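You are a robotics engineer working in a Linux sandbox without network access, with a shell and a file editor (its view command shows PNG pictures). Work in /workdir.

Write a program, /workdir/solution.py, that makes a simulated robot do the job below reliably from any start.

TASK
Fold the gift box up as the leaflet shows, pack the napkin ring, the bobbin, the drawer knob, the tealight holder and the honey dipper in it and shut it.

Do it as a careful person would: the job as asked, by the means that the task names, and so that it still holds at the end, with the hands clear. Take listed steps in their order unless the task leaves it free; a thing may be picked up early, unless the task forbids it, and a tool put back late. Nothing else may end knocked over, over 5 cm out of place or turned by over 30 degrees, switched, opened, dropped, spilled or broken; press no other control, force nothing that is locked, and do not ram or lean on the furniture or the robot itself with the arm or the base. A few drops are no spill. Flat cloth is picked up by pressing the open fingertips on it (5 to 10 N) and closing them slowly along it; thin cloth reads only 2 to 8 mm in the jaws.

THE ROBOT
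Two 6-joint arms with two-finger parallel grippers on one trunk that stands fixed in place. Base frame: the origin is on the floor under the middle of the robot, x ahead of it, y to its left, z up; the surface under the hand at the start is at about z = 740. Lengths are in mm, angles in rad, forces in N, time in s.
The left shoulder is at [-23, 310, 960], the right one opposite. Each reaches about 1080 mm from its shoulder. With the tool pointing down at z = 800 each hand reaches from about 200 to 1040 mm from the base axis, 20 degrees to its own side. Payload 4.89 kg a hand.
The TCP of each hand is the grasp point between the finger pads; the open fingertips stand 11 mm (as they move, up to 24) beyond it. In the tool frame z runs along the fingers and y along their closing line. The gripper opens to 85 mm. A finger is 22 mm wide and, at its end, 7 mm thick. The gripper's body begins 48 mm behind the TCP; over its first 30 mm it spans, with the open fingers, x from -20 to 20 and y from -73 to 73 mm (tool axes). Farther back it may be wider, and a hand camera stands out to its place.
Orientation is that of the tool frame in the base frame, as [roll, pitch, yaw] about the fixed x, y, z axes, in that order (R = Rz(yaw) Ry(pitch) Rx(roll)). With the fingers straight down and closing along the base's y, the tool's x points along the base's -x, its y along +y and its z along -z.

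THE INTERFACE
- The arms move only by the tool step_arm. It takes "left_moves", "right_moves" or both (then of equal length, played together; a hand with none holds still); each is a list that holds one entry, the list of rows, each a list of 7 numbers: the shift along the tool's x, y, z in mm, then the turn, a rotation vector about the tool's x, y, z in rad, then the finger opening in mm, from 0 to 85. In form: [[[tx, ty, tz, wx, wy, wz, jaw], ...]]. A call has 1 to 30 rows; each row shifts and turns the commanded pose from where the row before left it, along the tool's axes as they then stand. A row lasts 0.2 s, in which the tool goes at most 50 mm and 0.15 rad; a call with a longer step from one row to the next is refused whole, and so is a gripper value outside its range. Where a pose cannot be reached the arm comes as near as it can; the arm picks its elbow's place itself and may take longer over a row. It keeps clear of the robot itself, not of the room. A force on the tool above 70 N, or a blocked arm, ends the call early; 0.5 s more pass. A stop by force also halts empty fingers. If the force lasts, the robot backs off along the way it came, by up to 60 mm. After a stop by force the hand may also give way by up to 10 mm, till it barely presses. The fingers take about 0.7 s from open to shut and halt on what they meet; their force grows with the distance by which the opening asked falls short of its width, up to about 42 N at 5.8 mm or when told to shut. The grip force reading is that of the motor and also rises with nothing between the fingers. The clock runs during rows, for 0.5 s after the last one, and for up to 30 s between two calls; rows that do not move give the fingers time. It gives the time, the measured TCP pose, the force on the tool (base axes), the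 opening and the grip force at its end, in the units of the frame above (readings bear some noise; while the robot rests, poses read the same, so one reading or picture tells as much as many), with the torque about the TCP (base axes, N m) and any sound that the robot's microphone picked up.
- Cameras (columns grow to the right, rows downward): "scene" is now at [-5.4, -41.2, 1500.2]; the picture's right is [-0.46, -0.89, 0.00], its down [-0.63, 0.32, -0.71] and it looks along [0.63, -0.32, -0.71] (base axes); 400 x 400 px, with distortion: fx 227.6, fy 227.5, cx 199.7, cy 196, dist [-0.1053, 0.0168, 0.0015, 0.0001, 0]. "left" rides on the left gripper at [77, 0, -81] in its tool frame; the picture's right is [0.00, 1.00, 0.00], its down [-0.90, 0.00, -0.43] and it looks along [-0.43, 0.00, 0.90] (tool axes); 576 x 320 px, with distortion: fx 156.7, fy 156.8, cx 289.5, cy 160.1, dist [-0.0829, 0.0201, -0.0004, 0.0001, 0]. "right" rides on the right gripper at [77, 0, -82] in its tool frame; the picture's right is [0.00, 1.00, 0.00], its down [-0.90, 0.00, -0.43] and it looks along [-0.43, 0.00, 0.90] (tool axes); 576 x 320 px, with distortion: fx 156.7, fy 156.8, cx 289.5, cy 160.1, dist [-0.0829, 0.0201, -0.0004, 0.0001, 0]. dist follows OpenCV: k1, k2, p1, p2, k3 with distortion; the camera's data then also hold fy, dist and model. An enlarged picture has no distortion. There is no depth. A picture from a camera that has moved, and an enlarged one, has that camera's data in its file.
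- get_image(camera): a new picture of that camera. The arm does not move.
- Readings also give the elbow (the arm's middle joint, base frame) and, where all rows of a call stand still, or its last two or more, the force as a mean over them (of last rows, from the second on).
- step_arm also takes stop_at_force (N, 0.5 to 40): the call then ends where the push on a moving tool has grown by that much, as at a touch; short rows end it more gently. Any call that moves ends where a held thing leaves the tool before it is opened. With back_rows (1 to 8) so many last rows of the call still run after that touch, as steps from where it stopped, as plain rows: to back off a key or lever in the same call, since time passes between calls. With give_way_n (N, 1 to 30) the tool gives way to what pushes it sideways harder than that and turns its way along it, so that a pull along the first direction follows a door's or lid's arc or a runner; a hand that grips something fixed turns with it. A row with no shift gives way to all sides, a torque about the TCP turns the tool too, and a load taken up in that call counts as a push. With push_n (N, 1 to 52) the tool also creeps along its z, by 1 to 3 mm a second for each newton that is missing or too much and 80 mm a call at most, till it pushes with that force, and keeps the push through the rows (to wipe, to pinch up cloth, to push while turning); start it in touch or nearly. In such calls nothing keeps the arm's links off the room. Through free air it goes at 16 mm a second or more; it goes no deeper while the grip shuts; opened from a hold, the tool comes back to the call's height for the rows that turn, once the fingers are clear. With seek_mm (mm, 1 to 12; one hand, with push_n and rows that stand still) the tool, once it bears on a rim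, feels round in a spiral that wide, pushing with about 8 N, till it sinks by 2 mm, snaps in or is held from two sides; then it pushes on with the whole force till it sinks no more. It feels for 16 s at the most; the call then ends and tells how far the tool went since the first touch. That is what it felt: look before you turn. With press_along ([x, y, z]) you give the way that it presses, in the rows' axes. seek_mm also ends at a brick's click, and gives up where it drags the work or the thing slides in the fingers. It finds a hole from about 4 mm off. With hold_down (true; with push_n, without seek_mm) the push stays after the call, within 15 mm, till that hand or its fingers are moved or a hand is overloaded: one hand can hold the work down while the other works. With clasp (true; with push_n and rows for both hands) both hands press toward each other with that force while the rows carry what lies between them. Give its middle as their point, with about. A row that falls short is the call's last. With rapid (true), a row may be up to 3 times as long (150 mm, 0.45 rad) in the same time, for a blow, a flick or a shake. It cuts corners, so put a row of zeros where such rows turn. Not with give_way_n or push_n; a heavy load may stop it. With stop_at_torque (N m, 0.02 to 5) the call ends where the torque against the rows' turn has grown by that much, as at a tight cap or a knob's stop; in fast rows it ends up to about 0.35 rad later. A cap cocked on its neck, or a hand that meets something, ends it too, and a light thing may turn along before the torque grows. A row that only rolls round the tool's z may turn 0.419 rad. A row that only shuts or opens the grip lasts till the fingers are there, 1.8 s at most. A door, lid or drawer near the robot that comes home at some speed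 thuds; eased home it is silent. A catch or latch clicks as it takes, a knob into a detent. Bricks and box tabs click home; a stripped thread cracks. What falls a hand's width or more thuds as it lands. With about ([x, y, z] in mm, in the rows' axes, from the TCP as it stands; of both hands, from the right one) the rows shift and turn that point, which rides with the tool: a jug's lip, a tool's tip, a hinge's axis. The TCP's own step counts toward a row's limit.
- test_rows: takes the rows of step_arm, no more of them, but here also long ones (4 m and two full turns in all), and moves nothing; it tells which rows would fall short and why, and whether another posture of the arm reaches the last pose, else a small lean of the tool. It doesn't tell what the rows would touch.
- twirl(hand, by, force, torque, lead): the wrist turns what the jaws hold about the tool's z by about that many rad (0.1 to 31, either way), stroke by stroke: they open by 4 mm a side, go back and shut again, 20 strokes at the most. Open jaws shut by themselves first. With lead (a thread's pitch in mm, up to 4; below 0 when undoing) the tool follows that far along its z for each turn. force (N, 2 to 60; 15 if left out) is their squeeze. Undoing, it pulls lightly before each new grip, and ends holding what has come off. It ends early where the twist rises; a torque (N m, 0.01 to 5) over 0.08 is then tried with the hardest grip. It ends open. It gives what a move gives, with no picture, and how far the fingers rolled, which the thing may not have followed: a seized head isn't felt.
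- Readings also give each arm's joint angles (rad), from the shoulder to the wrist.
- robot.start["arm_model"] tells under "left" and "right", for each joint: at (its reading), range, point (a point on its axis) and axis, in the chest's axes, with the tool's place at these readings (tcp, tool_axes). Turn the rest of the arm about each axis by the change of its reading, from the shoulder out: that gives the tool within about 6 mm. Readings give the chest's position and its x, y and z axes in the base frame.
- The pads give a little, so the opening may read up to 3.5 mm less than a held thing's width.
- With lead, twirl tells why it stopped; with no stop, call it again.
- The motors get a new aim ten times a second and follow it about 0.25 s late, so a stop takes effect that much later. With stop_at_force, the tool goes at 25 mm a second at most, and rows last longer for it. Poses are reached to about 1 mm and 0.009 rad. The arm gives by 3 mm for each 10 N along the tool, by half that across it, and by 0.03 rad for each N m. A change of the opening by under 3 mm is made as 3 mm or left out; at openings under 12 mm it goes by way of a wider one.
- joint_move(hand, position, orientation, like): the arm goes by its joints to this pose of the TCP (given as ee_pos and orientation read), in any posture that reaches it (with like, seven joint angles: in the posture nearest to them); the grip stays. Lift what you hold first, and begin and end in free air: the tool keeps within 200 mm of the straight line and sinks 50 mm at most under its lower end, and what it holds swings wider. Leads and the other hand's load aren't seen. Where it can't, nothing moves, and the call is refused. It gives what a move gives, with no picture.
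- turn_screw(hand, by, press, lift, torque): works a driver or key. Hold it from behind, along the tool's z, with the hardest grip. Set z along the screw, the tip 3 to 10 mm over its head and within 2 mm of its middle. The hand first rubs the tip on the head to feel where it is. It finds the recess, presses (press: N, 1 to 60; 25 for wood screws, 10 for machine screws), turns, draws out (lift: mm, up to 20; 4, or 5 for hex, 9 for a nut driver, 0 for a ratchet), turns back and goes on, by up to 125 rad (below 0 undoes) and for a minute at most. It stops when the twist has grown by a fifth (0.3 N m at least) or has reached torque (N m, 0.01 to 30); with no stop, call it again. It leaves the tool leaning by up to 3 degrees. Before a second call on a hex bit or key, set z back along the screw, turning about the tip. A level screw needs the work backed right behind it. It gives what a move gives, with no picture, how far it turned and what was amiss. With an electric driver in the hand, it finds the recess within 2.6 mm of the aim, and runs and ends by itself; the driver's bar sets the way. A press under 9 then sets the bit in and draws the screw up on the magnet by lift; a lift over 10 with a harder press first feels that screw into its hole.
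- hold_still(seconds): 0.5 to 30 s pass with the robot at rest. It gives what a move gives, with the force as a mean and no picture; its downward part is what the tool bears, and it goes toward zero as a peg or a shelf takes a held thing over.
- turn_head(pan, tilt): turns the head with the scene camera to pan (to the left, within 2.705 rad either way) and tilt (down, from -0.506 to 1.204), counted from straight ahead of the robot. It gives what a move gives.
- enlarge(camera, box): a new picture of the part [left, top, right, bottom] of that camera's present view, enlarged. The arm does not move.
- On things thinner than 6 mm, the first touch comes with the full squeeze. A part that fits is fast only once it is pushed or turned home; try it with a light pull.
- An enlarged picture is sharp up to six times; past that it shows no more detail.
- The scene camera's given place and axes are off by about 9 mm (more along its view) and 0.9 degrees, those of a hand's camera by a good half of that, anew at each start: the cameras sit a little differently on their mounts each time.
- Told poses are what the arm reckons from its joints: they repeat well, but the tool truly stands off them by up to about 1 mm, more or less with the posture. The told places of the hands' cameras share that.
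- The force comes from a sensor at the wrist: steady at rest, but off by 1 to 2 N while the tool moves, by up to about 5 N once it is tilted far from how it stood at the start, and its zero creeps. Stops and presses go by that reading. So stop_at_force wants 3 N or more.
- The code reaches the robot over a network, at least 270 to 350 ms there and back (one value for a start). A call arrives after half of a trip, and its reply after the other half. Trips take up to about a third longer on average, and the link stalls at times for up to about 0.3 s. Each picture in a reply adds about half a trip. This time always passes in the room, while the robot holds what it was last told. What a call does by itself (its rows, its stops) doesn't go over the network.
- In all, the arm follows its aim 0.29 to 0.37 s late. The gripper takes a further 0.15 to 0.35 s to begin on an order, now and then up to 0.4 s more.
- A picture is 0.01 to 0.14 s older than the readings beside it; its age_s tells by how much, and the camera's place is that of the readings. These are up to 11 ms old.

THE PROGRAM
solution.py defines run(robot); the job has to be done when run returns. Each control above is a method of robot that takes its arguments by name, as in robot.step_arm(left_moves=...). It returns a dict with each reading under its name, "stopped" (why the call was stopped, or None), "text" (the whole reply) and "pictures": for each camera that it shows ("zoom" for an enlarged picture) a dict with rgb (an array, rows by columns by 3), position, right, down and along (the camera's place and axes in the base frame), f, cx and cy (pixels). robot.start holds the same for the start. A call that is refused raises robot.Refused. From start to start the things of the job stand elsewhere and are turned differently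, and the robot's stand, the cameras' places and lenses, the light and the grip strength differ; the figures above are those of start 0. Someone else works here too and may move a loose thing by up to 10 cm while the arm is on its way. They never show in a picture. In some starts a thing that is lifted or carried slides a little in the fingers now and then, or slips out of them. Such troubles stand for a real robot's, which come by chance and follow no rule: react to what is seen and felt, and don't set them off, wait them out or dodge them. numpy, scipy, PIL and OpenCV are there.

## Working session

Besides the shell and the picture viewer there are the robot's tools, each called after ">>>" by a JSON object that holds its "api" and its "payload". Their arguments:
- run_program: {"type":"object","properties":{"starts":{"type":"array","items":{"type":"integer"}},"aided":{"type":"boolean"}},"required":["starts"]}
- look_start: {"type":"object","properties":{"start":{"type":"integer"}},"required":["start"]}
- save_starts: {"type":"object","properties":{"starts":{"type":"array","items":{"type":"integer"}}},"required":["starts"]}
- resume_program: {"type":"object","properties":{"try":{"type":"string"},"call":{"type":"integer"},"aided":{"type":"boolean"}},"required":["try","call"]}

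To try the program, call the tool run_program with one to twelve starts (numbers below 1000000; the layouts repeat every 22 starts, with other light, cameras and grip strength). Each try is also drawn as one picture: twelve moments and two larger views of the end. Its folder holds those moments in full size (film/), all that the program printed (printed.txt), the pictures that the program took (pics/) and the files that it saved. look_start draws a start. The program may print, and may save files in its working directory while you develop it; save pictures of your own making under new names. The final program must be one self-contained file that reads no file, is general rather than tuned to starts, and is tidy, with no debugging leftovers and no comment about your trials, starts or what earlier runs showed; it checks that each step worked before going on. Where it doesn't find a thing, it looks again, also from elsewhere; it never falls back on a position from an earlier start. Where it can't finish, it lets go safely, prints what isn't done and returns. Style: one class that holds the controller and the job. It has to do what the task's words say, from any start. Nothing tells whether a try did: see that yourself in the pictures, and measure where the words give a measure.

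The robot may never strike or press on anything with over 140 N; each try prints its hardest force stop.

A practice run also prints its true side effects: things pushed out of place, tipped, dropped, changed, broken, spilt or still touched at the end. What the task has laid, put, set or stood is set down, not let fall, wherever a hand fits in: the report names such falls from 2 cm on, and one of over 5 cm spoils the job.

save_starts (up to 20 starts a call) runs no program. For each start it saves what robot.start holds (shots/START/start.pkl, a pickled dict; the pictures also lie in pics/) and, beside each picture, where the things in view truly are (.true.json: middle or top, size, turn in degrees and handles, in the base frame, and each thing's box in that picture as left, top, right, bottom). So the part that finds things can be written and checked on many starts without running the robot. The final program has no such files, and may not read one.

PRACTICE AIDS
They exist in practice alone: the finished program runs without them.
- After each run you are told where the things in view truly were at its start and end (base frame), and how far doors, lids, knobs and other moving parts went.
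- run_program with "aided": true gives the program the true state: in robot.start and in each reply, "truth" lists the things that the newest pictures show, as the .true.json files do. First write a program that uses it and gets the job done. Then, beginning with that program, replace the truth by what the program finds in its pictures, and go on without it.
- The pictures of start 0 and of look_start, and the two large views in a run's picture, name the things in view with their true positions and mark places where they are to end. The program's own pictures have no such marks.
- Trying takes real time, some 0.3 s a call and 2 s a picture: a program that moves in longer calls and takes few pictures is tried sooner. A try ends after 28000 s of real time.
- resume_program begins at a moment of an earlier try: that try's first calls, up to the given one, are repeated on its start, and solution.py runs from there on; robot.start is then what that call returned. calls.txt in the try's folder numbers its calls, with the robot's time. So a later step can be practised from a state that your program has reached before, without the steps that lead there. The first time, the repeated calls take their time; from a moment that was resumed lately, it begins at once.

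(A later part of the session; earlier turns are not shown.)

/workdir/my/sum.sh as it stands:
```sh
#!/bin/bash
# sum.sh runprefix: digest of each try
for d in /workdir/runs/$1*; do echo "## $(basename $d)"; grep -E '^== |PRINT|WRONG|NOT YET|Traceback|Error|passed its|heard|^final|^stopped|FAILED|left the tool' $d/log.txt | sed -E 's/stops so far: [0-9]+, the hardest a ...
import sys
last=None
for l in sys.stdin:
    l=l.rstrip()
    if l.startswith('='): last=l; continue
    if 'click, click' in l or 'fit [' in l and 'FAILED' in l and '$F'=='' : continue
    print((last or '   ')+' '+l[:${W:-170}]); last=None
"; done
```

```bash
cd /workdir; my/sum.sh 111 | cut -c1-200; grep -n "no hand can take" -B45 -A25 src/e_job.py | head -170
```

```text
## 111_start600014
=shut#301  ! 826.8 stopped in row 3 (left hand): the held thing left the tool
    PRINT The box is folded, packed and shut.
=end#324 final #325 845.4 d[0.8 0.6] 0.4 LBE=89 BW=88 LW=98 LS=89 lid=93 RBE=89 RW=97 flap=87 RS=89 FW=89 WT=89 IW=91 LFE=90 RFE=90
## 111_start700000
=shut#306 PRINT The box is folded, packed and shut.
=end#328 final #329 836.3 d[-3.5 1.1] 0.2 LBE=89 LW=98 BW=88 lid=93 LS=89 flap=86 RW=97 RBE=89 RS=89 FW=89 LFE=90 WT=88 IW=91 RFE=90
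## 111_start700017
=shut#300 PRINT The box is folded, packed and shut.
=end#323 final #324 829.2 d[-2.3 0.2] 0.5 lid=93 RW=96 BW=87 RBE=89 flap=87 LW=97 LBE=89 LFE=90 RS=89 LS=89 FW=89 RFE=90 WT=88 IW=91
## 111_start700023
=shut#302 PRINT The box is folded, packed and shut.
=end#325 final #326 867.3 d[-1.5 3.6] 0.4 LS=90 LBE=89 LFE=90 BW=88 LW=96 FW=89 WT=90 IW=89 lid=92 RBE=89 RS=89 RW=97 RFE=90 flap=87
## 111_start700044
=left back ear#118  WRONG {'left back ear': (92, 82.1)}
=shut#308 PRINT The box is folded, packed and shut.
=end#330 final #331 828.7 d[-1.3 1.2] -0.1 BW=88 lid=93 LBE=89 RBE=89 LW=98 RW=97 LS=90 RS=90 flap=86 FW=89 LFE=90 WT=92 IW=87 RFE=90
## 111_start700066
=shut#313 PRINT The box is folded, packed and shut.
=end#335 final #336 812.3 d[-1.5 0.4] -0.0 LBE=90 BW=88 LW=97 LS=89 lid=92 RBE=90 RW=97 flap=88 RS=89 FW=89 LFE=90 WT=89 IW=90 RFE=90
## 111_start700074
=shut#318  ! 886.4 stopped in row 3 (left hand): the held thing left the tool
    PRINT The box is folded, packed and shut.
=end#342 final #343 899.5 d[-1.2 1.5] 0.1 RBE=90 RS=89 BW=88 RW=96 lid=94 RFE=90 LBE=90 FW=89 LS=90 WT=90 IW=90 LFE=90 LW=97 flap=85
## 111_start700085
=shut#368  ! 998.4 stopped in row 2 (left hand): the held thing left the tool
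    PRINT The box is folded, packed and shut.
=end#392 final #393 1015.5 d[-1.6 0.1] -0.1 BW=88 RBE=89 lid=92 LBE=90 RW=97 RS=89 LW=98 LS=90 flap=88 FW=89 RFE=90 WT=88 IW=91 LFE=90
## 111_start700090
=shut#317 PRINT The box is folded, packed and shut.
=end#340 final #341 907.0 d[-0.2 -0.4] 0.5 LW=98 LBE=89 lid=94 BW=88 LS=90 flap=86 RW=97 RBE=89 LFE=90 RS=89 FW=89 WT=88 IW=91 RFE=90
## 111_start700100
=tealight holder#260 PRINT Trying again: no hand can take the tealight holder to its place.
=tealight holder#264 PRINT Trying again: no hand can take the tealight holder to its place.
=tealight holder#281 PRINT Trying again: no hand can take the tealight holder to its place.
=tealight holder#289 PRINT Trying again: no hand can take the tealight holder to its place.
=tealight holder#297 PRINT Trying again: no hand can take the tealight holder to its place.
=tealight holder#305 PRINT Trying again: no hand can take the tealight holder to its place.
=tealight holder#313 PRINT Trying again: no hand can take the tealight holder to its place.
    PRINT Not done: tealight holder; napkin ring; bobbin; drawer knob; shut
=end#320 final #321 842.8 d[-2.2 -1.3] -0.1 lid=7 LFE=90 LW=98 LS=90 flap=67 RW=97 BW=23 LBE=84 RBE=82 RS=89 FW=89 WT=92 IW=87 RFE=90
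## 111_start700101
=shut#310 PRINT The box is folded, packed and shut.
=end#333 final #334 865.9 d[-1.6 -0.3] -0.2 LW=97 LBE=89 lid=93 BW=88 flap=86 RW=97 LS=89 RBE=89 RS=89 FW=89 WT=87 IW=92 LFE=90 RFE=90
## 111_start700110
=shut#311 PRINT The box is folded, packed and shut.
=end#333 final #334 829.8 d[ 0.8 -0. ] 0.2 LW=98 LBE=89 lid=93 BW=88 flap=86 LS=90 RW=97 RBE=89 LFE=90 RS=90 FW=89 WT=93 IW=86 RFE=90
```

View /workdir/runs/111_start700100/film.png

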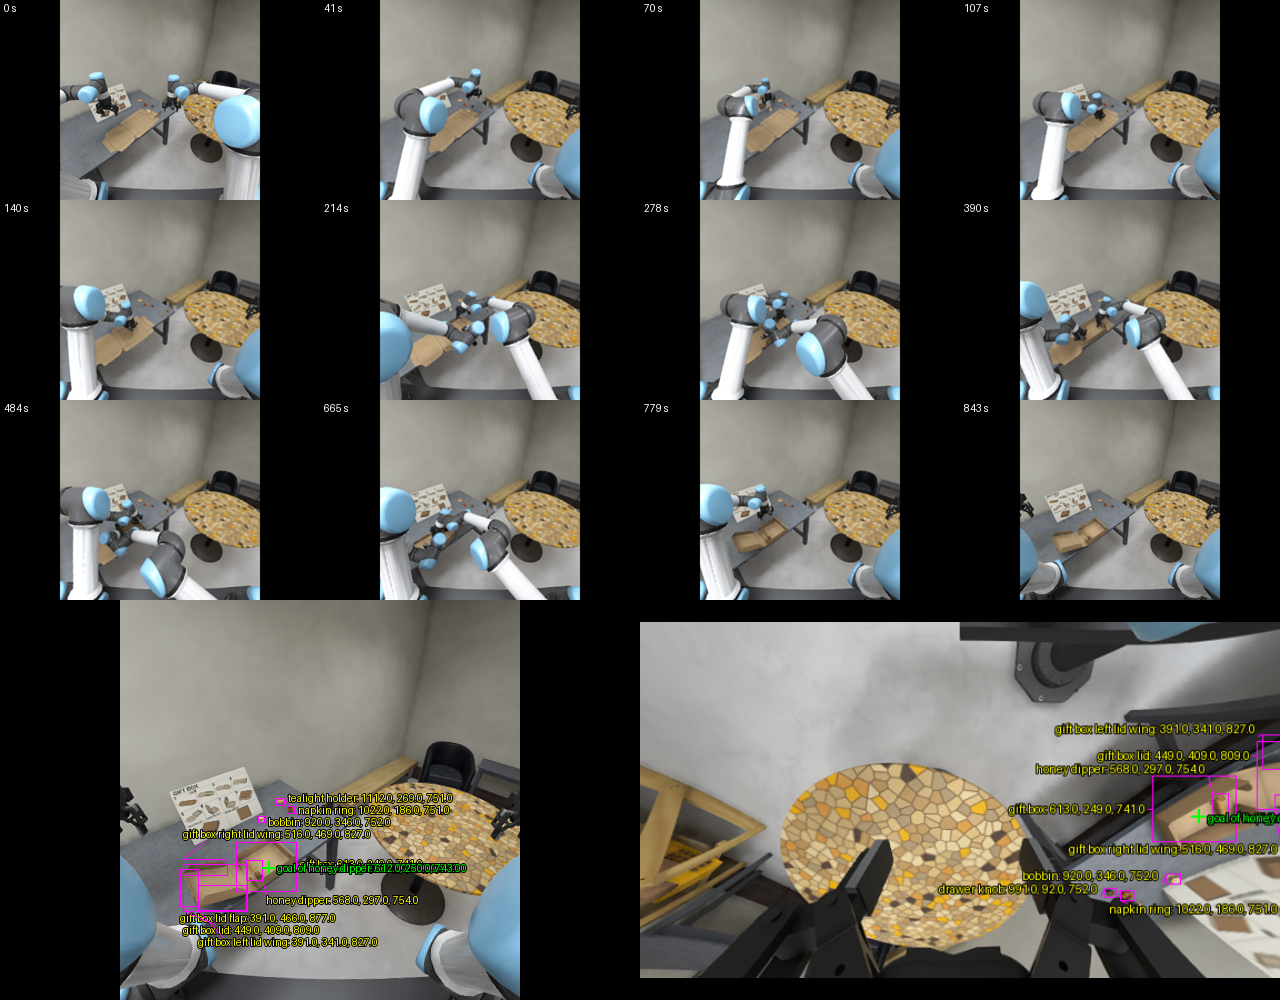

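```bash
cd /workdir; grep -n "can take" src/*.py | cut -c1-120; cat src/d_move.py
```

```text
src/d_move.py:70:                raise Trouble(f"no hand can take the {name} to its place")

    # ----- moving the things and the blank -----

    def thing(self, name):
        """A thing's centre and heading in the box's frame."""
        centre, heading = self.things[name]
        return (centre - self.origin) @ self.axes, heading - heading_of(self.axes[:, 0])

    def note_thing(self, name, centre, heading):
        self.things[name] = self.origin + self.axes @ centre, heading + heading_of(self.axes[:, 0])

    def grips(self, name, floor):
        """Poses for taking a thing, each with its cost and the heading that the closing fingers give to the thing."""
        (length, width, *_), (centre, lying) = THINGS[name], self.thing(name)
        grips, long = [], length > width
        twists = [twist for twist in (20, -20, 40, -40) if long and self.leeway(name, centre, lying + twist) > 0]
        options = itertools.product(range(0, 360, 20), (0, 15, 25, 35, 45, 58), (1, -1), (0, *twists))
        for heading, tilt, way, twist in options:
            axes = leaning(heading, tilt, 90 - 90 * way)
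            if long:
                axes = tool_axes(axes[:, 2], x=way * level(lying + twist))
            if abs(axes[2, 1]) < 0.13 and (tilt or (heading == 0 if long else way > 0)):
                jaw = min(85, width + 24 + 0.9 * abs(twist))
                # The thing's widest part, 11 high, lies equally far inside the pads' end and their lower side.
                depth = (8.5 - jaw / 2 * abs(axes[2, 1])) / (abs(axes[2, 0]) + abs(axes[2, 2]))
                aside = (11 - depth) * np.clip(3 * axes[2, 0], -1, 1)
                place = centre + (floor - 2) * UP + axes @ [aside, 0, depth - tip_length(width)]
                cost = tilt / 6 + 10 * (tilt > 45) + 30 * abs(axes[2, 1]) + abs(twist) / 3
                grips += [((place + slide * level(lying), axes, jaw), cost + abs(slide) / 3, lying + twist) for slide in (0, 25, -25)[:1 + 2 * long]]
        return [grip for grip in grips if not self.straddles_wall(grip[0])]

    def straddles_wall(self, pose):
        """Whether the fingers would close on one of the box's walls."""
        first, second = (contact(pose) + side * (pose[2] / 2 + 3) * pose[1][:, 1] for side in (-1, 1))
        return self.is_within_walls(first) != self.is_within_walls(second)

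    def plan_carry(self, name, places):
        """A hand and its poses for taking a thing and setting it at one of the places (centre, headings, cost)."""
        (centre, lying), width, obstacles = self.thing(name), THINGS[name][1], self.obstacles(without=name)
        apart = distance_from(footprint(self.folds, self.origin, self.axes))
        floor = CARD * (sample(apart, cell_of(self.things[name][0][None, None]))[0, 0] < 30)
        grips = self.grips(name, floor)
        ways, choices = [[hover(grip[0], 85), grip[0]] for grip in grips], []
        for hand in HANDS:
            scores = [(min(room, 12) - grips[k][1] - 0.5 * effort, hand, k) for k, _, room, effort in self.workable(hand, ways, obstacles)]
            choices += sorted(scores)[-30:]
        for _, hand, k in sorted(choices, reverse=True):
            take, _, heading = grips[k]
            slide = (contact(take) - centre) @ level(lying) * (heading != lying)
            offset = take[0] - centre + slide * (level(heading) - level(lying))
            options = [(place, turn(UP, angle - heading), cost) for place, angles, cost in places for angle in angles]
            sets = [(place - floor * UP + rotation @ offset, rotation @ take[1], width + 7) for place, rotation, _ in options]
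            start = self.joints(hand, [take])[0]
            found = [(min(room, 10) - options[j][2] - 0.7 * np.abs(self.joints(hand, [sets[j]])[0] - start).max(), j)
                     for j, _, room, _ in self.workable(hand, [[hover(pose, 85), pose] for pose in sets], obstacles)]
            if found:
                j = max(found)[1]
                return hand, take, sets[j], heading_of(options[j][1] @ level(heading)), options[j][0]
        return None

    def take_up(self, name, places):
        """Finds a thing from close by and lifts it; returns the plan for carrying it to one of the places."""
        sure = self.is_inside(name)
        for _ in range(8):
            plan = self.plan_carry(name, places())
            if not plan and self.is_at_wall(name):
                self.draw_from_wall(name)
                continue
            if not plan:
                raise Trouble(f"no hand can take the {name} to its place")
            hand, take, *_ = plan
            self.travel({hand: hover(take, 85), OTHER[hand]: self.resting(OTHER[hand])})
            before, moved = self.things[name][0], self.refind(name, [self.look(hand)]) if not sure else 0
            self.S('refind %s %.1f %s' % (name, moved, self.note))
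            if moved == np.inf:    # the fingers may have hidden it
                self.find_things([name])
                sure = np.linalg.norm(self.things[name][0] - before) < 6
            if moved > 4:
                continue
            shut = (*take[:2], 0)
            self.stroke(hand, (25, hover(take, 60 if self.is_inside(name) else 40)))
            if not self.stroke(hand, (5, take), stop_at_force=6):
                self.stroke(hand, (5, shut, shut), (8, shifted(shut, 16 * UP)), (25, hover(shut, 85)))
                self.S('lifted')
                if self.is_holding(hand):
                    return plan
            self.let_go()
            self.find_things([name])
            sure = self.is_inside(name)
        raise Trouble(f"the {name} could not be taken up")

    def is_holding(self, hand):
        return self.aim[hand][2] == 0 and self.reading[hand + "_opening"] > 5

    def set_down(self, hand, pose):
        """Lowers what a hand holds until it stands, and lets go of it."""
        if not self.stroke(hand, (5, shifted((*pose[:2], 0), 14 * UP)), stop_at_force=7):
            self.stroke(hand, (3, shifted((*pose[:2], 0), -4 * UP)), stop_at_force=3)
        self.S('down')
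        here = (*self.pose(hand)[:2], min(85, self.reading[hand + "_opening"] + 12))
        self.stroke(hand, (5, here, here, here), (10, shifted(here, 30 * UP)), (30, hover(here, 85)), (30, (*hover(here, 85)[:2], 85)))

    def carry(self, name, places):
        """Takes a thing to one of the places, or back if that is not free after all, and sees where it lies then."""
        self.let_go()
        hand, take, put, heading, place = self.take_up(name, places)
        origin, (ends, radius) = self.thing(name), capsule_of(name, place, heading)
        self.loads[hand], trouble = ((ends - put[0]) @ put[1], radius), None
        self.last_seen[name] = self.things.pop(name)[0]
        try:
            self.travel({hand: hover((*put[:2], 0), 85)})
            if self.is_packed(name, place, heading):
                self.check_place()
            self.lower(hand, shifted((*put[:2], 0), 26 * UP))
        except Trouble as error:
            put, (place, heading), trouble = take, origin, error
            self.stroke(hand, (25, hover(self.aimed(hand), 85)))
            if self.is_holding(hand):
                self.travel({hand: hover((*put[:2], 0), 85)})
        finally:
            del self.loads[hand]
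        if not self.is_holding(hand):
            self.fallen[name] = 3
            self.last_seen[name] = np.r_[self.base_pose(hand)[0][:2], self.origin[2]]
            self.let_go()
            self.find_things([name])
            raise Trouble(f"the {name} slipped out of the fingers")
        self.set_down(hand, put)
        del self.fallen[name]
        self.note_thing(name, place, heading)
        if self.refind(name, [self.peer() if self.is_inside(name) else self.look(hand)]) == np.inf:
            self.find_things([name])
        self.S('set %s %s' % (name, self.thing(name)[0] - place))
        if trouble:
            raise trouble

    def gap_to_walls(self, name, centre, heading):
        """How far a thing at this place in the box's frame would stay from the walls, on its own side of them."""
        ends, radius = capsule_of(name, centre, heading)
        beyond = np.abs(np.linspace(*ends, 5)[:, :2]).max(1) - 99
        return (-beyond if self.is_inside(name) else beyond).min() - radius

    def leeway(self, name, centre, heading):
        """The room that a thing would have at this place; the walls, which give, are kept farther off."""
        return min(self.gap_to_walls(name, centre, heading) - 20, self.gap_to_others(name, centre, heading))

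    def is_at_wall(self, name):
        return self.folds["front wall"] > 80 and self.gap_to_walls(name, *self.thing(name)) < 45

    def draw_from_wall(self, name):
        """Presses a finger on a thing that lies too near a wall to be gripped, and draws it into the open."""
        (centre, heading), (length, width, *_) = self.thing(name), THINGS[name]
        ways = heading + np.arange(90, 450, 180 if length > width else 15)
        way = max(ways, key=lambda way: self.leeway(name, centre + 25 * level(way), heading))
        # A thing may roll under the finger, so the finger's broad way lies along the stroke and it starts well back.
        back = np.clip(self.gap_to_walls(name, centre, heading) - 8, 0, 8)

        def poses(option):
            start = touching(np.r_[centre[:2], 44] - back * level(way), leaning(way + option[0], *option[1:]))
            return [hover(start, 80), start, shifted(start, 45 * level(way) - 20 * UP)]
        options = list(itertools.product((0, 30, -30), (0, 15), (0, 180)))
        hand, option = self.set_up(poses, options, BASE_SPOTS, 30, cost=lambda option: abs(option[0]) / 4 + option[1] / 3)
        self.stroke(hand, (5, shifted(poses(option)[1], -30 * UP)), stop_at_force=4)
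        self.drag(hand, 45 * level(way), 9)
        self.travel({hand: self.resting(hand)})
        self.let_go()
        self.note_thing(name, centre + 25 * level(way), heading)
        self.find_things([name])

    def peer(self):
        """A close view down into the box, which also gives the box's place afresh."""
        view = self.view_of(np.zeros(3), 235, wide=Y)
        if view is None or not self.fit_box([view]):
            self.inspect()
        return view or self.look("scene")

    def is_within_walls(self, point):
        return self.folds["front wall"] > 80 and np.abs(point[:2]).max() < 97

    def is_inside(self, name):
        return self.is_within_walls(self.thing(name)[0])

    def gap_to_others(self, name, centre, heading):
        """How far a thing at this place in the box's frame would stay from the other things."""
        ends, radius = capsule_of(name, centre, heading)
        others = [capsule_of(other, *self.thing(other)) for other in self.things if other != name]
        return gaps(ends[None], np.array([radius]), np.array([c[0] for c in others]), np.array([c[1] for c in others]))

    def least_of(self, field, name, centre, heading):
        """The least value of a map of distances under a thing at this place in the box's frame."""
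        ends, radius = capsule_of(name, centre, heading)
        return sample(field, cell_of(np.linspace(*ends, 3) @ self.axes.T + self.origin)[None]).min() - radius

    def free_places(self, name, apart, near):
        """Places for a thing on the bare table, well apart from the box and the other things, the nearest first."""
        found, inland = [], distance_from(~self.top)
        for dx, dy in sorted(itertools.product(range(-400, 401, 25), repeat=2), key=np.linalg.norm):
            place = np.array([near[0] + dx, near[1] + dy, 13])
            angles = [a for a in self.thing(name)[1] + np.arange(0, 360, 45) if self.least_of(apart, name, place, a) > 52
                      and self.least_of(inland, name, place, a) > 25 and self.gap_to_others(name, place, a) > 30]
            reach = min(np.linalg.norm(self.origin + self.axes @ place - shoulder(hand)) for hand in HANDS)
            if angles and reach < 1040:
                found.append((place, angles, np.hypot(dx, dy) / 40 + max(0, reach - 880) / 20))
            if len(found) == 30:
                break
        return found

    def clear_way(self, moves=()):
        """Takes the things away from where the box will lie after these moves, and from its way there."""
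        now = footprint(self.folds, self.origin, self.axes)
        shapes = [footprint(self.folds, *place) for move in moves for place in move[2][1:]] or [now]
        apart = np.minimum(distance_from(shapes[-1]), distance_from(np.max(shapes, 0)) + 20)
        for kind, amount, ((origin, axes), *_) in moves:
            if kind == "swing":
                finger = origin + axes @ (self.swing_point(amount[0]) + 23 * X)
                apart = np.minimum(apart, np.linalg.norm(GRID - finger[:2], axis=-1).astype(np.float32))
        for _ in range(10):
            gap, name = min([(self.least_of(apart, name, *self.thing(name)), name) for name in self.things if not self.is_inside(name)], default=(99, ""))
            if gap > 36:
                return
            room = np.minimum(apart, distance_from(now) + 20)
            self.carry(name, lambda: self.free_places(name, room, self.thing(name)[0]))
        raise Trouble("the things could not be moved out of the way")

    def workplace(self):
        """The place for the box's base: where both hands reach it, with its left panels over the table's edge."""
        normal, offset = self.edge
        return (offset + 88) * normal - (135 + 140 * normal[1]) * np.cross(UP, normal) + self.origin[2] * UP

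    def swing_point(self, pivot):
        """The point of the blank's right edge that, when pushed, turns it about the pivot."""
        name = "right side" if pivot > 0 else "right lid wing"
        flat, raised = SWINGS[pivot]
        return np.array([*(flat if self.folds[name] < 8 else raised), 0])

    def misplacement(self, origin, axes):
        """How far the blank at this place has to go inward, along the table's edge and round; 0 where near enough."""
        normal, goal = self.edge[0], self.workplace()
        skew = wrapped(heading_of(normal) - heading_of(axes[:, 0]))
        skew *= abs(skew) > 2.4 and self.folds["back wall"] < 10
        inward = (goal - origin - (286 * (skew < 0) - 100 * (skew > 0)) * axes[:, 1]) @ normal
        slide = (goal - origin) @ np.cross(UP, normal)
        return inward * (abs(inward) > (20 if skew else 7)), (slide - 12 * np.sign(slide)) * (abs(slide) > 27), skew

    def moves_from(self, origin, axes):
        """The drags and swings that the blank has room for at this place.

        Each is its kind, a shift or a turn about a pivot, and the blank's places on the way.
        """
        normal, offset = self.edge
        inward, slide, skew = self.misplacement(origin, axes)
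        shifts = {(inward, slide), (inward, 0), (0, slide), (inward / 2, 0), (-35, 0), (0, 60), (0, -60)} - {(0, 0)}
        shifts = [a * normal + b * np.cross(UP, normal) for a, b in shifts]
        moves = [("drag", shift, [(origin + k * shift, axes) for k in (0, 0.3, 0.6, 1)]) for shift in shifts]
        for angle, pivot in itertools.product(np.clip(skew, -24, 24) * np.array([1, 0.5]), SWINGS):
            finger = origin + axes @ (self.swing_point(pivot) + 23 * X)
            if pivot * skew < 0 and sample(self.clutter, cell_of(finger)[None, None]) > 38:
                turned = [turn(UP, k * angle) @ axes for k in (0, 0.3, 0.6, 1)]
                moves.append(("swing", (pivot, angle), [(origin + pivot * (axes - new)[:, 1], new) for new in turned]))

        def allowed(places):
            overlap = [(footprint(self.folds, *place) * (self.clutter < 12)).sum() for place in places]
            return max(overlap) <= overlap[0] + 15 and (places[-1][0] + 75 * places[-1][1][:, 1]) @ normal - offset > 58
        return [move for move in moves if allowed(move[2])]

    def blank_moves(self):
        """A short series of moves that brings the blank square to the workplace, or as near as can be."""
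        def end_of(moves):
            return moves[-1][2][-1] if moves else (self.origin, self.axes)

        def to_go(moves):
            inward, slide, skew = self.misplacement(*end_of(moves))
            return np.sqrt(np.hypot(inward, slide) / 60) + np.sqrt(abs(skew) / 10)
        waiting, tried = [[]], []
        while waiting and len(tried) < 40 and (not tried or to_go(tried[-1])):
            waiting.sort(key=lambda moves: 0.7 * len(moves) + to_go(moves))
            tried.append(waiting.pop(0))
            waiting += [tried[-1] + [move] for move in self.moves_from(*end_of(tried[-1]))]
        return min(tried, key=lambda moves: 0.1 * len(moves) + to_go(moves))

    def work_alone(self, ways, costs):
        """Takes a hand to the start of one of the ways; returns the hand and that way."""
        hand, index = self.choose(ways, costs)
        self.travel({hand: ways[index][0], OTHER[hand]: self.resting(OTHER[hand])})
        self.check_place()
        return hand, ways[index]

    def drag(self, hand, shift, force):
        """Draws a finger along while it presses down, and lifts it."""
        self.S('pressing')
        along = [float(v) for v in -UP @ self.aim[hand][1]]
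        self.stroke(hand, (10, shifted(self.aimed(hand), shift)), push_n=force, press_along=along)
        self.S('dragged')
        self.resync(hand)
        self.stroke(hand, (25, hover(self.aimed(hand), 80)))

    def drag_blank(self, shift):
        """Drags the blank by its base; the finger slides on by about a quarter."""
        shift = shift @ self.axes * min(1, 260 / np.linalg.norm(shift))
        options = itertools.product((0, -60, 60), (0, -50, 50), range(0, 360, 30), (0, 20, 35), (0, 180))
        options = [option for option in options if self.overhang(np.array([*option[:2], 0])) < -15]
        lead, stroke = 0.12 * unit(shift) * min(np.linalg.norm(shift), 100), 1.24 * shift
        starts = [touching(np.array([x, y, 8]) - lead, leaning(*angles)) for x, y, *angles in options]
        ways = [[hover(start, 80), start, shifted(start, stroke), hover(shifted(start, stroke), 80)] for start in starts]
        hand, way = self.work_alone(ways, [tilt / 6 + np.hypot(x, y) / 10 for x, y, _, tilt, _ in options])
        self.lower(hand, way[1])
        self.press(hand, 12)
        self.drag(hand, stroke, 12)
        self.relocate(self.origin + self.axes @ shift, self.axes)

    def swing_blank(self, pivot, angle):
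        """Pushes one end of the blank sideways by its edge, so that it turns about a point near the other end."""
        edge, centre = self.swing_point(pivot), pivot * Y

        def at(axes, turned, gap, height):
            rotation = turn(UP, turned)
            place, axes, _ = touching(centre + rotation @ (edge + gap * X - centre), rotation @ axes, -rotation[:, 0])
            return hover((place - 20 * UP, axes, 0), height)
        turns = [turn(X, lean) @ tool_axes(-UP, x=way * X) for lean in (0, 20, -20) for way in (1, -1)]
        ways = [[at(axes, 0, 12, 80), at(axes, 0, 12, 4), at(axes, angle, 0, 4), at(axes, angle, 10, 80)] for axes in turns]
        hand, way = self.work_alone(ways, [20 * abs(axes[1, 2]) for axes in turns])
        axes = way[0][1]
        self.lower(hand, way[1])
        self.stroke(hand, (1.5, at(axes, 0, 12, -6)), stop_at_force=3)
        floor = self.pose(hand)[0][2] - at(axes, 0, 12, 0)[0][2] + 0.4
        self.stroke(hand, (8, at(axes, 0, 10, floor), *[at(axes, a, 0, floor) for a in np.linspace(0, angle, 6)], at(axes, angle, 8, 6)), (30, way[3]))
        self.relocate(self.origin + self.axes @ (centre - turn(UP, angle) @ centre), turn(UP, angle) @ self.axes)

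    def place_blank(self):
        """Clears the things out of the way and brings the blank to where both hands can work on it."""
        for _ in range(10):
            moves = self.blank_moves()
            self.S('moves %s' % [m[:2] for m in moves])
            self.clear_way(moves)
            if not moves:
                break
            kind, amount, _ = moves[0]
            if kind == "drag":
                self.drag_blank(amount)
            else:
                self.swing_blank(*amount)
            self.inspect()
        self.settled = self.corners()

    def keep_in_place(self):
        if self.settled is None or self.shift_from(self.settled) > 25:
            self.place_blank()

    def is_packed(self, name, centre, heading, margin=0):
        ends, radius = capsule_of(name, centre, heading)
        return (np.abs(ends[:, :2] - [0, 4]) + radius + margin < [85, 84]).all()

    def pack(self, name):
        """Sets a thing down in the box, clear of the others and of where the wings and the flap will come down."""
        def places():
            inside = [other for other in self.things if self.is_inside(other)]
            found, waiting = [], [other for other in THINGS if other != name and other not in inside]
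            for x, y in itertools.product(np.arange(-66, 67, 6), repeat=2):
                place = np.array([x, y, CARD + 13])
                angles = [a for a in range(0, 360, 30) if self.is_packed(name, place, a, 4) and self.gap_to_others(name, place, a) > 3]
                crowding = [(THINGS[name][1] + THINGS[other][1]) / 2 + 12 - np.linalg.norm(place[:2] - SLOTS[other]) for other in waiting]
                if angles:
                    cost = np.linalg.norm(place[:2] - SLOTS[name]) / 2 + np.maximum(crowding, 0).sum()
                    found.append((place, angles, cost))
            return sorted(found, key=lambda place: place[2])[:50]
        if name not in self.things or self.whim and not self.is_inside(name):
            self.find_things([name])
        # What has fallen into the box may lie on another thing or in its room, so it is set in its own place.
        if self.fallen[name] > 0 or not self.is_packed(name, *self.thing(name)):
            self.fallen[name] -= 1
            self.keep_in_place()
            if not self.plan_carry(name, places()) and not self.is_at_wall(name):    # nearer by, there are more grips
                apart = distance_from(footprint(self.folds, self.origin, self.axes))
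                self.carry(name, lambda: self.free_places(name, apart, (0, -190)))
            self.carry(name, places)
        return self.is_packed(name, *self.thing(name))
```

```bash
cd /workdir; grep -n "== tealight holder" -A22 runs/111_start700100/log.txt | head -70 | cut -c1-260; echo; grep -n "== tealight holder" -A16 runs/086_start38/log.txt | cut -c1-260; grep -i -m3 "tealight" runs/086_start38/log.txt | cut -c1-300
```

```text
194:== tealight holder  #260 t=719 cpu=36
195-PRINT Trying again: no hand can take the tealight holder to its place.
196-   fit [264] ok [(375, 381)] [1.7 1.7 0.2] d[-0.6 -0.4] 0.0 lid 6(7)+-3.2 BW 23(23)+-2.7 | LBE 92(84)
197:== tealight holder  #264 t=727 cpu=37
198-   fit [266] ok [(159, 160)] [1.5 1.5 0.2] d[-1.9 -1.5] -0.1 | LBE 92(84)
199-TRAVELOFF left [-3.   0.9 -1. ] #267 733.8 d[-2.4 -1.7] -0.2 
200-things [1.2] #268 733.8 d[-2.4 -1.7] -0.2 
201-   found ('tealig', array([-1065. ,   564.3]))
202-PRINT Trying again: no hand can take the tealight holder to its place.
203-   fit [272] ok [(382, 386)] [1.7 1.7 0.2] d[-0.6 -0.5] 0.1 lid 5(7)+-3.2 BW 24(23)+-2.7 | LBE 92(84)
204-moves [('drag', array([-10.2, -10.2,   0. ]))] #272 743.5 d[-0.6 -0.5] 0.1 
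205-   fit [274, 275] ok [(176, 176), (217, 219)] [1.3 1.4 0.2] d[-2.8 -1.5] -0.2 | LBE 92(84)
206-pressing #277 754.0 hold15 d[-0.6 -0.5] 0.1 
207-dragged  #278 755.4 L [-13.7  -0.5  26.5] F [ 5  0 10] j0 d[-12.4  -0.5] -0.4 
208-TRAVELOFF left [-1.1 -0.4 -4.6] #280 759.3 d[ 1.4 -1.1] -0.4 
209-   fit [281] ok [(404, 414)] [1.7 1.6 0.2] d[-1.4 -0.7] 0.1 lid 6(7)+-3.3 BW 24(23)+-2.7 | LBE 92(84)
210-moves [] #281 759.3 d[-1.4 -0.7] 0.1 
211:== tealight holder  #281 t=759 cpu=39
212-   fit [283] ok [(151, 154)] [1.5 1.6 0.2] d[-2.  -1.4] -0.0 | LBE 92(84)
213-TRAVELOFF left [-2.4 -0.5 -1.2] #284 766.6 d[-1.9 -1.7] 0.2 
214-things [1.] #285 766.6 d[-1.9 -1.7] 0.2 
215-   found ('tealig', array([-1065. ,   563.5]))
216-PRINT Trying again: no hand can take the tealight holder to its place.
217-   fit [289] ok [(379, 383)] [1.7 1.7 0.2] d[-0.5 -0.5] 0.1 lid 5(7)+-3.2 BW 24(23)+-2.7 | LBE 92(84)
218:== tealight holder  #289 t=776 cpu=41
219-   fit [291] ok [(154, 156)] [1.5 1.5 0.2] d[-2.3 -1.6] 0.0 | LBE 92(84)
220-things [1.] #293 783.6 d[-2.1 -1.9] 0.3 
221-   found ('tealig', array([-1064.3,   564.3]))
222-PRINT Trying again: no hand can take the tealight holder to its place.
223-TRAVELOFF left [ 1.2 -0.1  3. ] #296 793.2 d[-2.3 -1.6] -0.0 
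224-   fit [297] ok [(368, 372)] [1.7 1.7 0.2] d[-0.8 -0.4] 0.1 lid 5(7)+-3.3 BW 25(23)+-2.7 | LBE 92(84)
225-moves [] #297 793.2 d[-0.8 -0.4] 0.1 
226:== tealight holder  #297 t=793 cpu=42
227-   fit [299] ok [(151, 154)] [1.5 1.5 0.2] d[-2.1 -1.4] 0.0 | LBE 92(84)
228-TRAVELOFF left [ 0.4 -0.1 -2.5] #300 800.5 d[-1.9 -1.8] 0.3 
229-things [1.] #301 800.5 d[-1.9 -1.8] 0.3 
230-   found ('tealig', array([-1064.6,   564.6]))
231-PRINT Trying again: no hand can take the tealight holder to its place.
232-   fit [305] ok [(379, 385)] [1.7 1.7 0.2] d[-0.7 -0.4] 0.1 lid 5(7)+-3.3 BW 25(23)+-2.7 | LBE 92(84)
233:== tealight holder  #305 t=810 cpu=44
234-   fit [307] ok [(155, 157)] [1.5 1.5 0.2] d[-2.  -1.6] 0.0 | LBE 92(84)
235-things [1.] #309 817.4 d[-1.8 -1.9] 0.3 
236-   found ('tealig', array([-1064.3,   564.3]))
237-PRINT Trying again: no hand can take the tealight holder to its place.
238-   fit [313] ok [(381, 384)] [1.7 1.7 0.2] d[-0.5 -0.6] 0.1 lid 5(7)+-3.2 BW 24(23)+-2.7 | LBE 92(84)
239:== tealight holder  #313 t=827 cpu=45
240-   fit [315] ok [(158, 160)] [1.5 1.5 0.2] d[-2.  -1.4] 0.0 | LBE 92(84)
241-things [1.1] #317 834.5 d[-1.9 -1.8] 0.3 
242-   found ('tealig', array([-1065. ,   563.5]))
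243-PRINT Trying again: no hand can take the tealight holder to its place.
244-PRINT Not done: tealight holder; napkin ring; bobbin; drawer knob; shut
245-== end  #320 t=843 cpu=47
246-final    #321 842.8 d[-2.2 -1.3] -0.1 lid=7 LFE=90 LW=98 LS=90 flap=67 RW=97 BW=23 LBE=84 RBE=82 RS=89 FW=89 WT=92 IW=87 RFE=90

184:== tealight holder  #257 t=703 cpu=31
185-TRAVELOFF left [-1.7 -3.2 -0.5] #258 707.5 L [ 347.2 -331.5  101.4] F [-2  2  2] j79 d[-0.2 -1.3] -0.0 
186-refind tealight holder 4.0 [1.471685770520739] #259 707.5 L [ 347.2 -331.5  101.4] F [-2  2  2] j79 d[-0.2 -1.3] -0.0 
187-refind tealight holder 0.6 [1.289720791650462] #261 710.0 L [ 348.9 -331.3  102.6] F [-2  2  2] j79 d[-0.2 -1.3] -0.0 
188-lifted   #264 717.0 L [ 349.1 -331.2  109.3] F [-2  2  2] j54 d[-0.2 -1.3] -0.0 
189-TRAVELOFF left [0.8 2.6 0.3] #265 720.0 L [-35.4  11.3 109.9] F [-5  5  1] j54 d[-0.4 -1.5] 0.1 
190-down     #268 727.0 L [-36.2   8.5  30.4] F [-5  6  2] j54 d[-0.4 -1.5] 0.1 
191-   fit [271] ok [(160, 161)] [1.5 1.5 0.2] d[ 0.5 -1.1] 0.2 | LBE 91(86)
192-set tealight holder [-0.4 -0.4 -3. ] #271 732.5 L [ 54.7   0.6 152.3] F [-1  0 -1] j85 d[ 0.5 -1.1] 0.2 
193-== napkin ring  #271 t=732 cpu=34
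194-refind napkin ring 1.7 [0.8117230025111745] #273 736.7 L [ 230.2 -328.6  103.5] F [-1  1  1] j68 d[ 0.7 -0.8] 0.0 
195-lifted   #276 743.9 L [ 230.4 -328.9  110.1] F [-1  1  0] j44 d[ 0.7 -0.8] 0.0 
196-down     #280 753.7 L [37.3  8.3 31.4] F [-3  3  1] j44 d[ 0.5 -1.1] 0.2 
197-   fit [283] ok [(154, 157)] [1.6 1.5 0.2] d[ 0.3 -0.4] 0.2 | LBE 91(86)
198-set napkin ring [ 0.2  0.3 -3. ] #283 759.3 L [ 51.   14.9 153.1] F [-1  0 -1] j85 d[ 0.3 -0.4] 0.2 
199-== bobbin  #283 t=759 cpu=35
200-refind bobbin 2.2 [0.38772776764937456] #285 763.6 L [ 271.2 -148.5  104.6] F [-1  0  0] j57 d[ 0.3 -0.3] 0.1 
== tealight holder  #257 t=703 cpu=31
refind tealight holder 4.0 [1.471685770520739] #259 707.5 L [ 347.2 -331.5  101.4] F [-2  2  2] j79 d[-0.2 -1.3] -0.0 
refind tealight holder 0.6 [1.289720791650462] #261 710.0 L [ 348.9 -331.3  102.6] F [-2  2  2] j79 d[-0.2 -1.3] -0.0 
```

```bash
cd /workdir; sed -n 1,22p runs/111_start700100/log.txt | cut -c1-420; grep -n "found" -B3 -A6 src/dev.py | head -60; sed -n 212,275p src/c_eyes.py
```

```text
== survey  #0 t=0 cpu=0
   fit [5, 7, 9, 11, 13, 15, 16] ok [(474, 504), (278, 302), (389, 455), (509, 571), (283, 343), (368, 422), (433, 442)] [0.2 0.1 0.1] d[ 0.1 -0. ] -0.1 |
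things [0.6 1.8 0.8 0.9 1. ] #22 40.8 L [ -89.6 -130.1  257.5] F [0 1 1] j85 d[0.1 0.1] 0.1 
   found ('honey ', array([0.1, 1.2])) ('tealig', array([-1065.1,   562.3])) ('napkin', array([0.7, 1.1])) ('bobbin', array([1.5, 0.5])) ('drawer', array([1.8, 0.2]))
== right side  #22 t=41 cpu=8
moves [('drag', array([-112.1,   79. ,    0. ])), ('swing', (286, -8.419196902268482))] #22 40.8 L [ -89.6 -130.1  257.5] F [0 1 1] j85 d[0.1 0.1] 0.1 
refind bobbin 8.8 [0.7006547100797962] #24 45.0 L [  16.  -158.5  104.3] F [0 0 0] j57 d[0.1 0.1] 0.1 
refind bobbin 0.6 [0.5073978290424398] #26 47.3 L [   7.5 -154.6  105.1] F [ 0 -1  0] j57 d[0.1 0.1] 0.1 
lifted   #29 54.8 L [   8.3 -154.3  108.8] F [0 0 0] j32 d[0.1 0.1] 0.1 
down     #33 66.1 L [208.3 -55.   26.5] F [0 0 1] j32 d[0.3 0.1] -0.0 
set bobbin [ 5.6 -1.4  0. ] #35 69.9 L [208.  -54.6 106.9] F [ 0  1 -1] j85 d[0.3 0.1] -0.0 
TRAVELOFF right [-1.1 -0.2 -3.8] #36 75.3 R [ -87.8 -186.   102.6] F [ 0  0 -1] j47 d[0.1 0.1] 0.1 
refind honey dipper 1.9 [0.6351786548606924] #37 75.3 R [ -87.8 -186.   102.6] F [ 0  0 -1] j47 d[0.1 0.1] 0.1 
lifted   #40 82.9 R [ -86.6 -185.7  108.9] F [ 0  0 -1] j14 d[0.1 0.1] 0.1 
down     #44 91.8 R [-136.7 -260.6   29.2] F [0 0 0] j14 d[0.1 0.1] 0.1 
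set honey dipper [-1.1 -1.3  0. ] #46 95.6 R [-136.6 -260.8  108.8] F [0 0 0] j85 d[0.3 0. ] -0.0 
TRAVELOFF right [-1.2 -3.9 -1.1] #47 100.4 L [ -0.1 -11.7 104.5] F [1 1 0] j0 d[0.1 0.1] 0.1 
   fit [48, 49] ok [(161, 165), (296, 304)] [1.2 1.3 0.1] d[-1.5  0.7] 0.1 |
pressing #51 107.4 hold14 d[0.1 0.1] 0.1 
dragged  #52 112.0 L [ -3.9 156.2  26.7] F [ 0 -4 13] j0 d[ -1.1 131.1] -0.7 
ADRIFT left [ 0.2  2.5 -5.7] #52 113.8 L [ -3.8 158.7  98.2] F [0 0 0] j0 d[ -1.1 131.1] -0.7 
   fit [55] ok [(435, 449)] [1.5 1.5 0.1] d[-0.9 -0. ] -0.1 |
59-            z=r[2][1][:,2]; d='spot %s az %.0f tilt %.0f'%(contact(r[2])[:2],heading_of(-z)%360,np.degrees(np.arccos(-z[2])))
60-        log('plan',r[0],r[1],d,'room %.0f'%s.note,'cpu %.1f'%(time.process_time()-t)); return r
61-    def find_things(s,names,views=()):
62:        super().find_things(names,views); log('   found',*[(n[:6],(s.things[n][0]-s.truth[n]['centre'])[:2]) for n in names if n in s.truth])
63-    def inspect(s,guesses=(),*a):
64-        super().inspect(guesses,*a)
65-        bad={n:v for n,v in s.true.items() if abs(v-s.folds[n])>10 and n in guesses}
66-        if bad: log('   WRONG',{n:(round(s.folds[n]),v) for n,v in bad.items()})
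67-    def mark(s,label):
68-        log('== %s  #%d t=%.0f cpu=%.0f'%(label,s.ncall,s.reading['time_s'],time.process_time()))
    def spot_things(self, names, views, area):
        """The patches of wood in an area that the other things do not account for."""
        known = [capsule_of(name, *place) for name, place in self.things.items() if name not in names]
        return wooden_things(views, self.mounts, self.frames(), self.origin[2] + 13, area, known)

    def find_things(self, names, views=()):
        """Looks into the box and over the table until each of these things is found, not far from where it was."""
        def cost(name, patch):
            expected, spread = (self.last_seen[name], 200) if name in self.last_seen else (self.workplace(), 900)
            return unlikeness(name, patch) + np.linalg.norm(patch["centre"] - expected) / spread
        self.last_seen.update({name: self.things.pop(name)[0] for name in names if name in self.things})
        views, targets = list(views), [self.last_seen[name] for name in names if name in self.last_seen]
        if self.folds["front wall"] > 80:
            views.append(self.peer())
        normal, along = self.edge[0], np.cross(UP, self.edge[0])
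        targets += [self.workplace() + inward * normal + aside * along for inward, aside in SEARCH]
        for count, target in enumerate(targets):
            views += [view for view in [self.view_of((target - self.origin) @ self.axes * [1, 1, 0], 360)] if view]
            patches = self.spot_things(names, views, distance_from(self.top) < 20)
            costs = np.array([[cost(name, patch) for patch in patches] for name in names])
            rows, columns = linear_sum_assignment(costs)
            self.note = costs[rows, columns]; self.S('things %s' % self.note)
            if len(rows) == len(names) and costs[rows, columns].max() < 2 + 0.22 * count:
                self.things.update({name: (patches[k]["centre"], patches[k]["heading"]) for name, k in zip(names, columns)})
                return
        raise Trouble("not all the things are to be seen")

    def refind(self, name, views, reach=45):
        """Takes a thing's place from close views; returns how far it was from where it was thought to be."""
        centre, heading = self.things[name]
        near = np.linalg.norm(GRID - centre[:2], axis=-1) < reach + THINGS[name][0] / 2 + 12
        patches = self.spot_things([name], views, near)
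        costs = [unlikeness(name, patch) + np.linalg.norm(patch["centre"] - centre) / reach for patch in patches]
        self.note = costs
        if min(costs, default=9) > 3:
            return np.inf
        patch = patches[np.argmin(costs)]
        self.things[name] = patch["centre"], patch["heading"]
        now, before = capsule_of(name, *self.things[name])[0], capsule_of(name, centre, heading)[0]
        return np.linalg.norm(now[:, None] - before, axis=-1).min(1).max()
```

```bash
cd /workdir; grep -n "def wooden_things" -A62 src/a_see.py; grep -n "^THINGS" -A8 src/a_head.py; grep -n "^SEARCH\|^SURVEY\|^GRID\|^CELL" -A2 src/a_head.py src/a_see.py; ls runs/111_start700100/v0[0-2]*; cat my/t26.py | head -40
```

```text
220:def wooden_things(views, mounts, frames, height, area, known):
221-    """Place, size and colour of what shows as wood at that height in an area, apart from known capsules."""
222-    corner, size = GRID[area].min(0) - 40, np.ptp(GRID[area], axis=0) + 80
223-    grid = corner + np.stack(np.meshgrid(np.arange(0, size[0], 1.5), np.arange(0, size[1], 1.5), indexing="ij"), -1)
224-    points = np.dstack([grid, np.full(grid.shape[:2], height)])
225-    votes, seen, colours = 0, 0, 0
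226-    for view in views:
227-        mount = mounts[view["camera"]]
228-        pixels, sight = project(view, mount, points), points - view["place"]
229-        wood, clear = wood_in(view, mount, frames)
230-        weight = sample(clear, pixels) * unit(sight)[..., 2] ** 2 / np.linalg.norm(sight, axis=-1)
231-        wood = cv2.morphologyEx(wood, cv2.MORPH_CLOSE, np.ones((3, 3)))
232-        votes, seen = votes + weight * sample(wood.astype(np.float32), pixels), seen + weight
233-        colours = colours + weight[..., None] * sample(view["rgb"], pixels)
234-    mask, allowed = (votes > 0.6 * seen).astype(np.uint8), sample(area.astype(np.uint8), cell_of(grid))
235-    for ends, radius in known:
236-        cv2.line(mask, *np.round((ends[:, :2] - corner) / 1.5).astype(int)[:, ::-1].tolist(), 0, int(2 * (radius + 5) / 1.5))
237-    # A patch that runs into an unseen part is not whole, but a thing may well lie against the box.
238-    base = outline_of("base", frames)
239-    by_box = cv2.fillConvexPoly(0 * mask, np.round((base[:, :2] - corner) / 1.5).astype(np.int32)[:, ::-1], 1)
240-    cut = cv2.dilate((seen == 0).astype(np.uint8), np.ones((5, 5))) > cv2.dilate(by_box, np.ones((21, 21)))
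241-    mask = cv2.morphologyEx(mask, cv2.MORPH_OPEN, cv2.getStructuringElement(cv2.MORPH_ELLIPSE, (3, 3)))
242-    patches = []
243-    for contour in cv2.findContours(mask, cv2.RETR_EXTERNAL, cv2.CHAIN_APPROX_NONE)[0]:
244-        rows, columns = contour[:, 0, 1], contour[:, 0, 0]
245-        centre, sides, angle = cv2.minAreaRect(grid[rows, columns].astype(np.float32))
246-        whole = allowed[rows, columns].mean() > 0.8 and cut[rows, columns].mean() < 0.1
247-        if whole and 24 < max(sides) < 150 and 12 < min(sides) < 75:
248-            inside = cv2.drawContours(np.zeros_like(mask), [contour], -1, 1, -1) > 0
249-            patches.append({"centre": np.r_[centre, height], "length": max(sides) + 1.5, "width": min(sides) + 1.5,
250-                            "heading": angle + 90 * (sides[1] > sides[0]), "colour": np.median(colours[inside] / seen[inside, None], 0)})
251-    return patches
252-
253-
254-def unlikeness(name, patch):
255-    """How much a patch differs from a thing in size and colour; under 1 is a good likeness."""
256-    length, width, light, tint = THINGS[name]
257-    return np.linalg.norm([(patch["length"] - length - 7) / 16, (patch["width"] - width - 2) / 12,
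258-                           np.log(patch["colour"].sum() / light) / 0.5, (warmth(patch["colour"]) - tint) / 0.12])
259-
260-
261-def capsule_of(name, centre, heading):
262-    """The ends and radius of a capsule around a thing, in the frame of its centre."""
263-    length, width = THINGS[name][:2]
264-    return centre + np.outer([-0.5, 0.5], (length - width) * level(heading)), width / 2
71:THINGS = {"honey dipper": (123, 23, 310, 0.19), "tealight holder": (55, 55, 350, 0.18),
72-          "napkin ring": (44, 44, 235, 0.26), "bobbin": (33, 33, 450, 0.11), "drawer knob": (34, 34, 215, 0.12)}
73-SLOTS = {"honey dipper": (0, 64), "tealight holder": (-42, 10), "napkin ring": (42, 12),
74-         "bobbin": (-28, -46), "drawer knob": (36, -44)}
75-# Pivots along the blank, each with the point of its right edge to push on while that is flat and once it is raised.
76-SWINGS = {286: ((142.7, -120), (102, -75)), 360: ((144.6, -60), (102, -60)), -100: ((132.2, 300), (97, 300))}
77-# Where the holding hand may press, by the part of the box.
78-BASE_SPOTS = list(itertools.product((-50, -20, 20, 50), (-70, -25, 25, 70)))
79-REAR_SPOTS = list(itertools.product((-40, 0, 40), (20, 50, 75)))
src/a_head.py:29:SURVEY = ((90, 400, (0, 0, -1), (0, 1, 0)), (-120, 330, (0, 0, -1), (0, -1, 0)), (100, 230, (0.5, 0, -1), (0, -1, 0)))
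src/a_head.py-30-# Where to look for the things: from the workplace inward and along the table's edge.
src/a_head.py:31:SEARCH = ((100, -330), (0, 0), (220, -330), (0, -450), (0, 330), (250, 0), (-100, -330))
src/a_head.py-32-
src/a_head.py-33-
--
src/a_see.py:101:CELL = 4.0
src/a_see.py:102:GRID = np.stack(np.meshgrid(np.arange(0, 1500, CELL), np.arange(-1100, 1100, CELL), indexing="ij"), -1)
src/a_see.py-103-
src/a_see.py-104-
runs/111_start700100/v001.pkl
runs/111_start700100/v002.pkl
runs/111_start700100/v003.pkl
runs/111_start700100/v005.pkl
runs/111_start700100/v007.pkl
runs/111_start700100/v009.pkl
runs/111_start700100/v011.pkl
runs/111_start700100/v013.pkl
runs/111_start700100/v015.pkl
runs/111_start700100/v016.pkl
runs/111_start700100/v018.pkl
runs/111_start700100/v020.pkl
runs/111_start700100/v022.pkl
runs/111_start700100/v024.pkl
runs/111_start700100/v026.pkl
from t2 import *
s=state('086_start51',268); s.whim=0; s.dice=np.random.default_rng(0); s.loads={}
for name in ('napkin ring','honey dipper'):
  seen=set()
  for (p,A,jaw),cost,h in s.grips(name,0):
    t=round(np.degrees(np.arccos(-A[2,2]))); k=(t,A[2,0]>0)
    if k in seen: continue
    seen.add(k); c=s.thing(name)[0]-2*UP; w=THINGS[name][1]
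    print(name,t,jaw,'local',(c-p)@A,'low',round(p[2]+tip_length(w)*A[2,2]-11*abs(A[2,0])-(7+jaw/2)*abs(A[2,1]),1))
```

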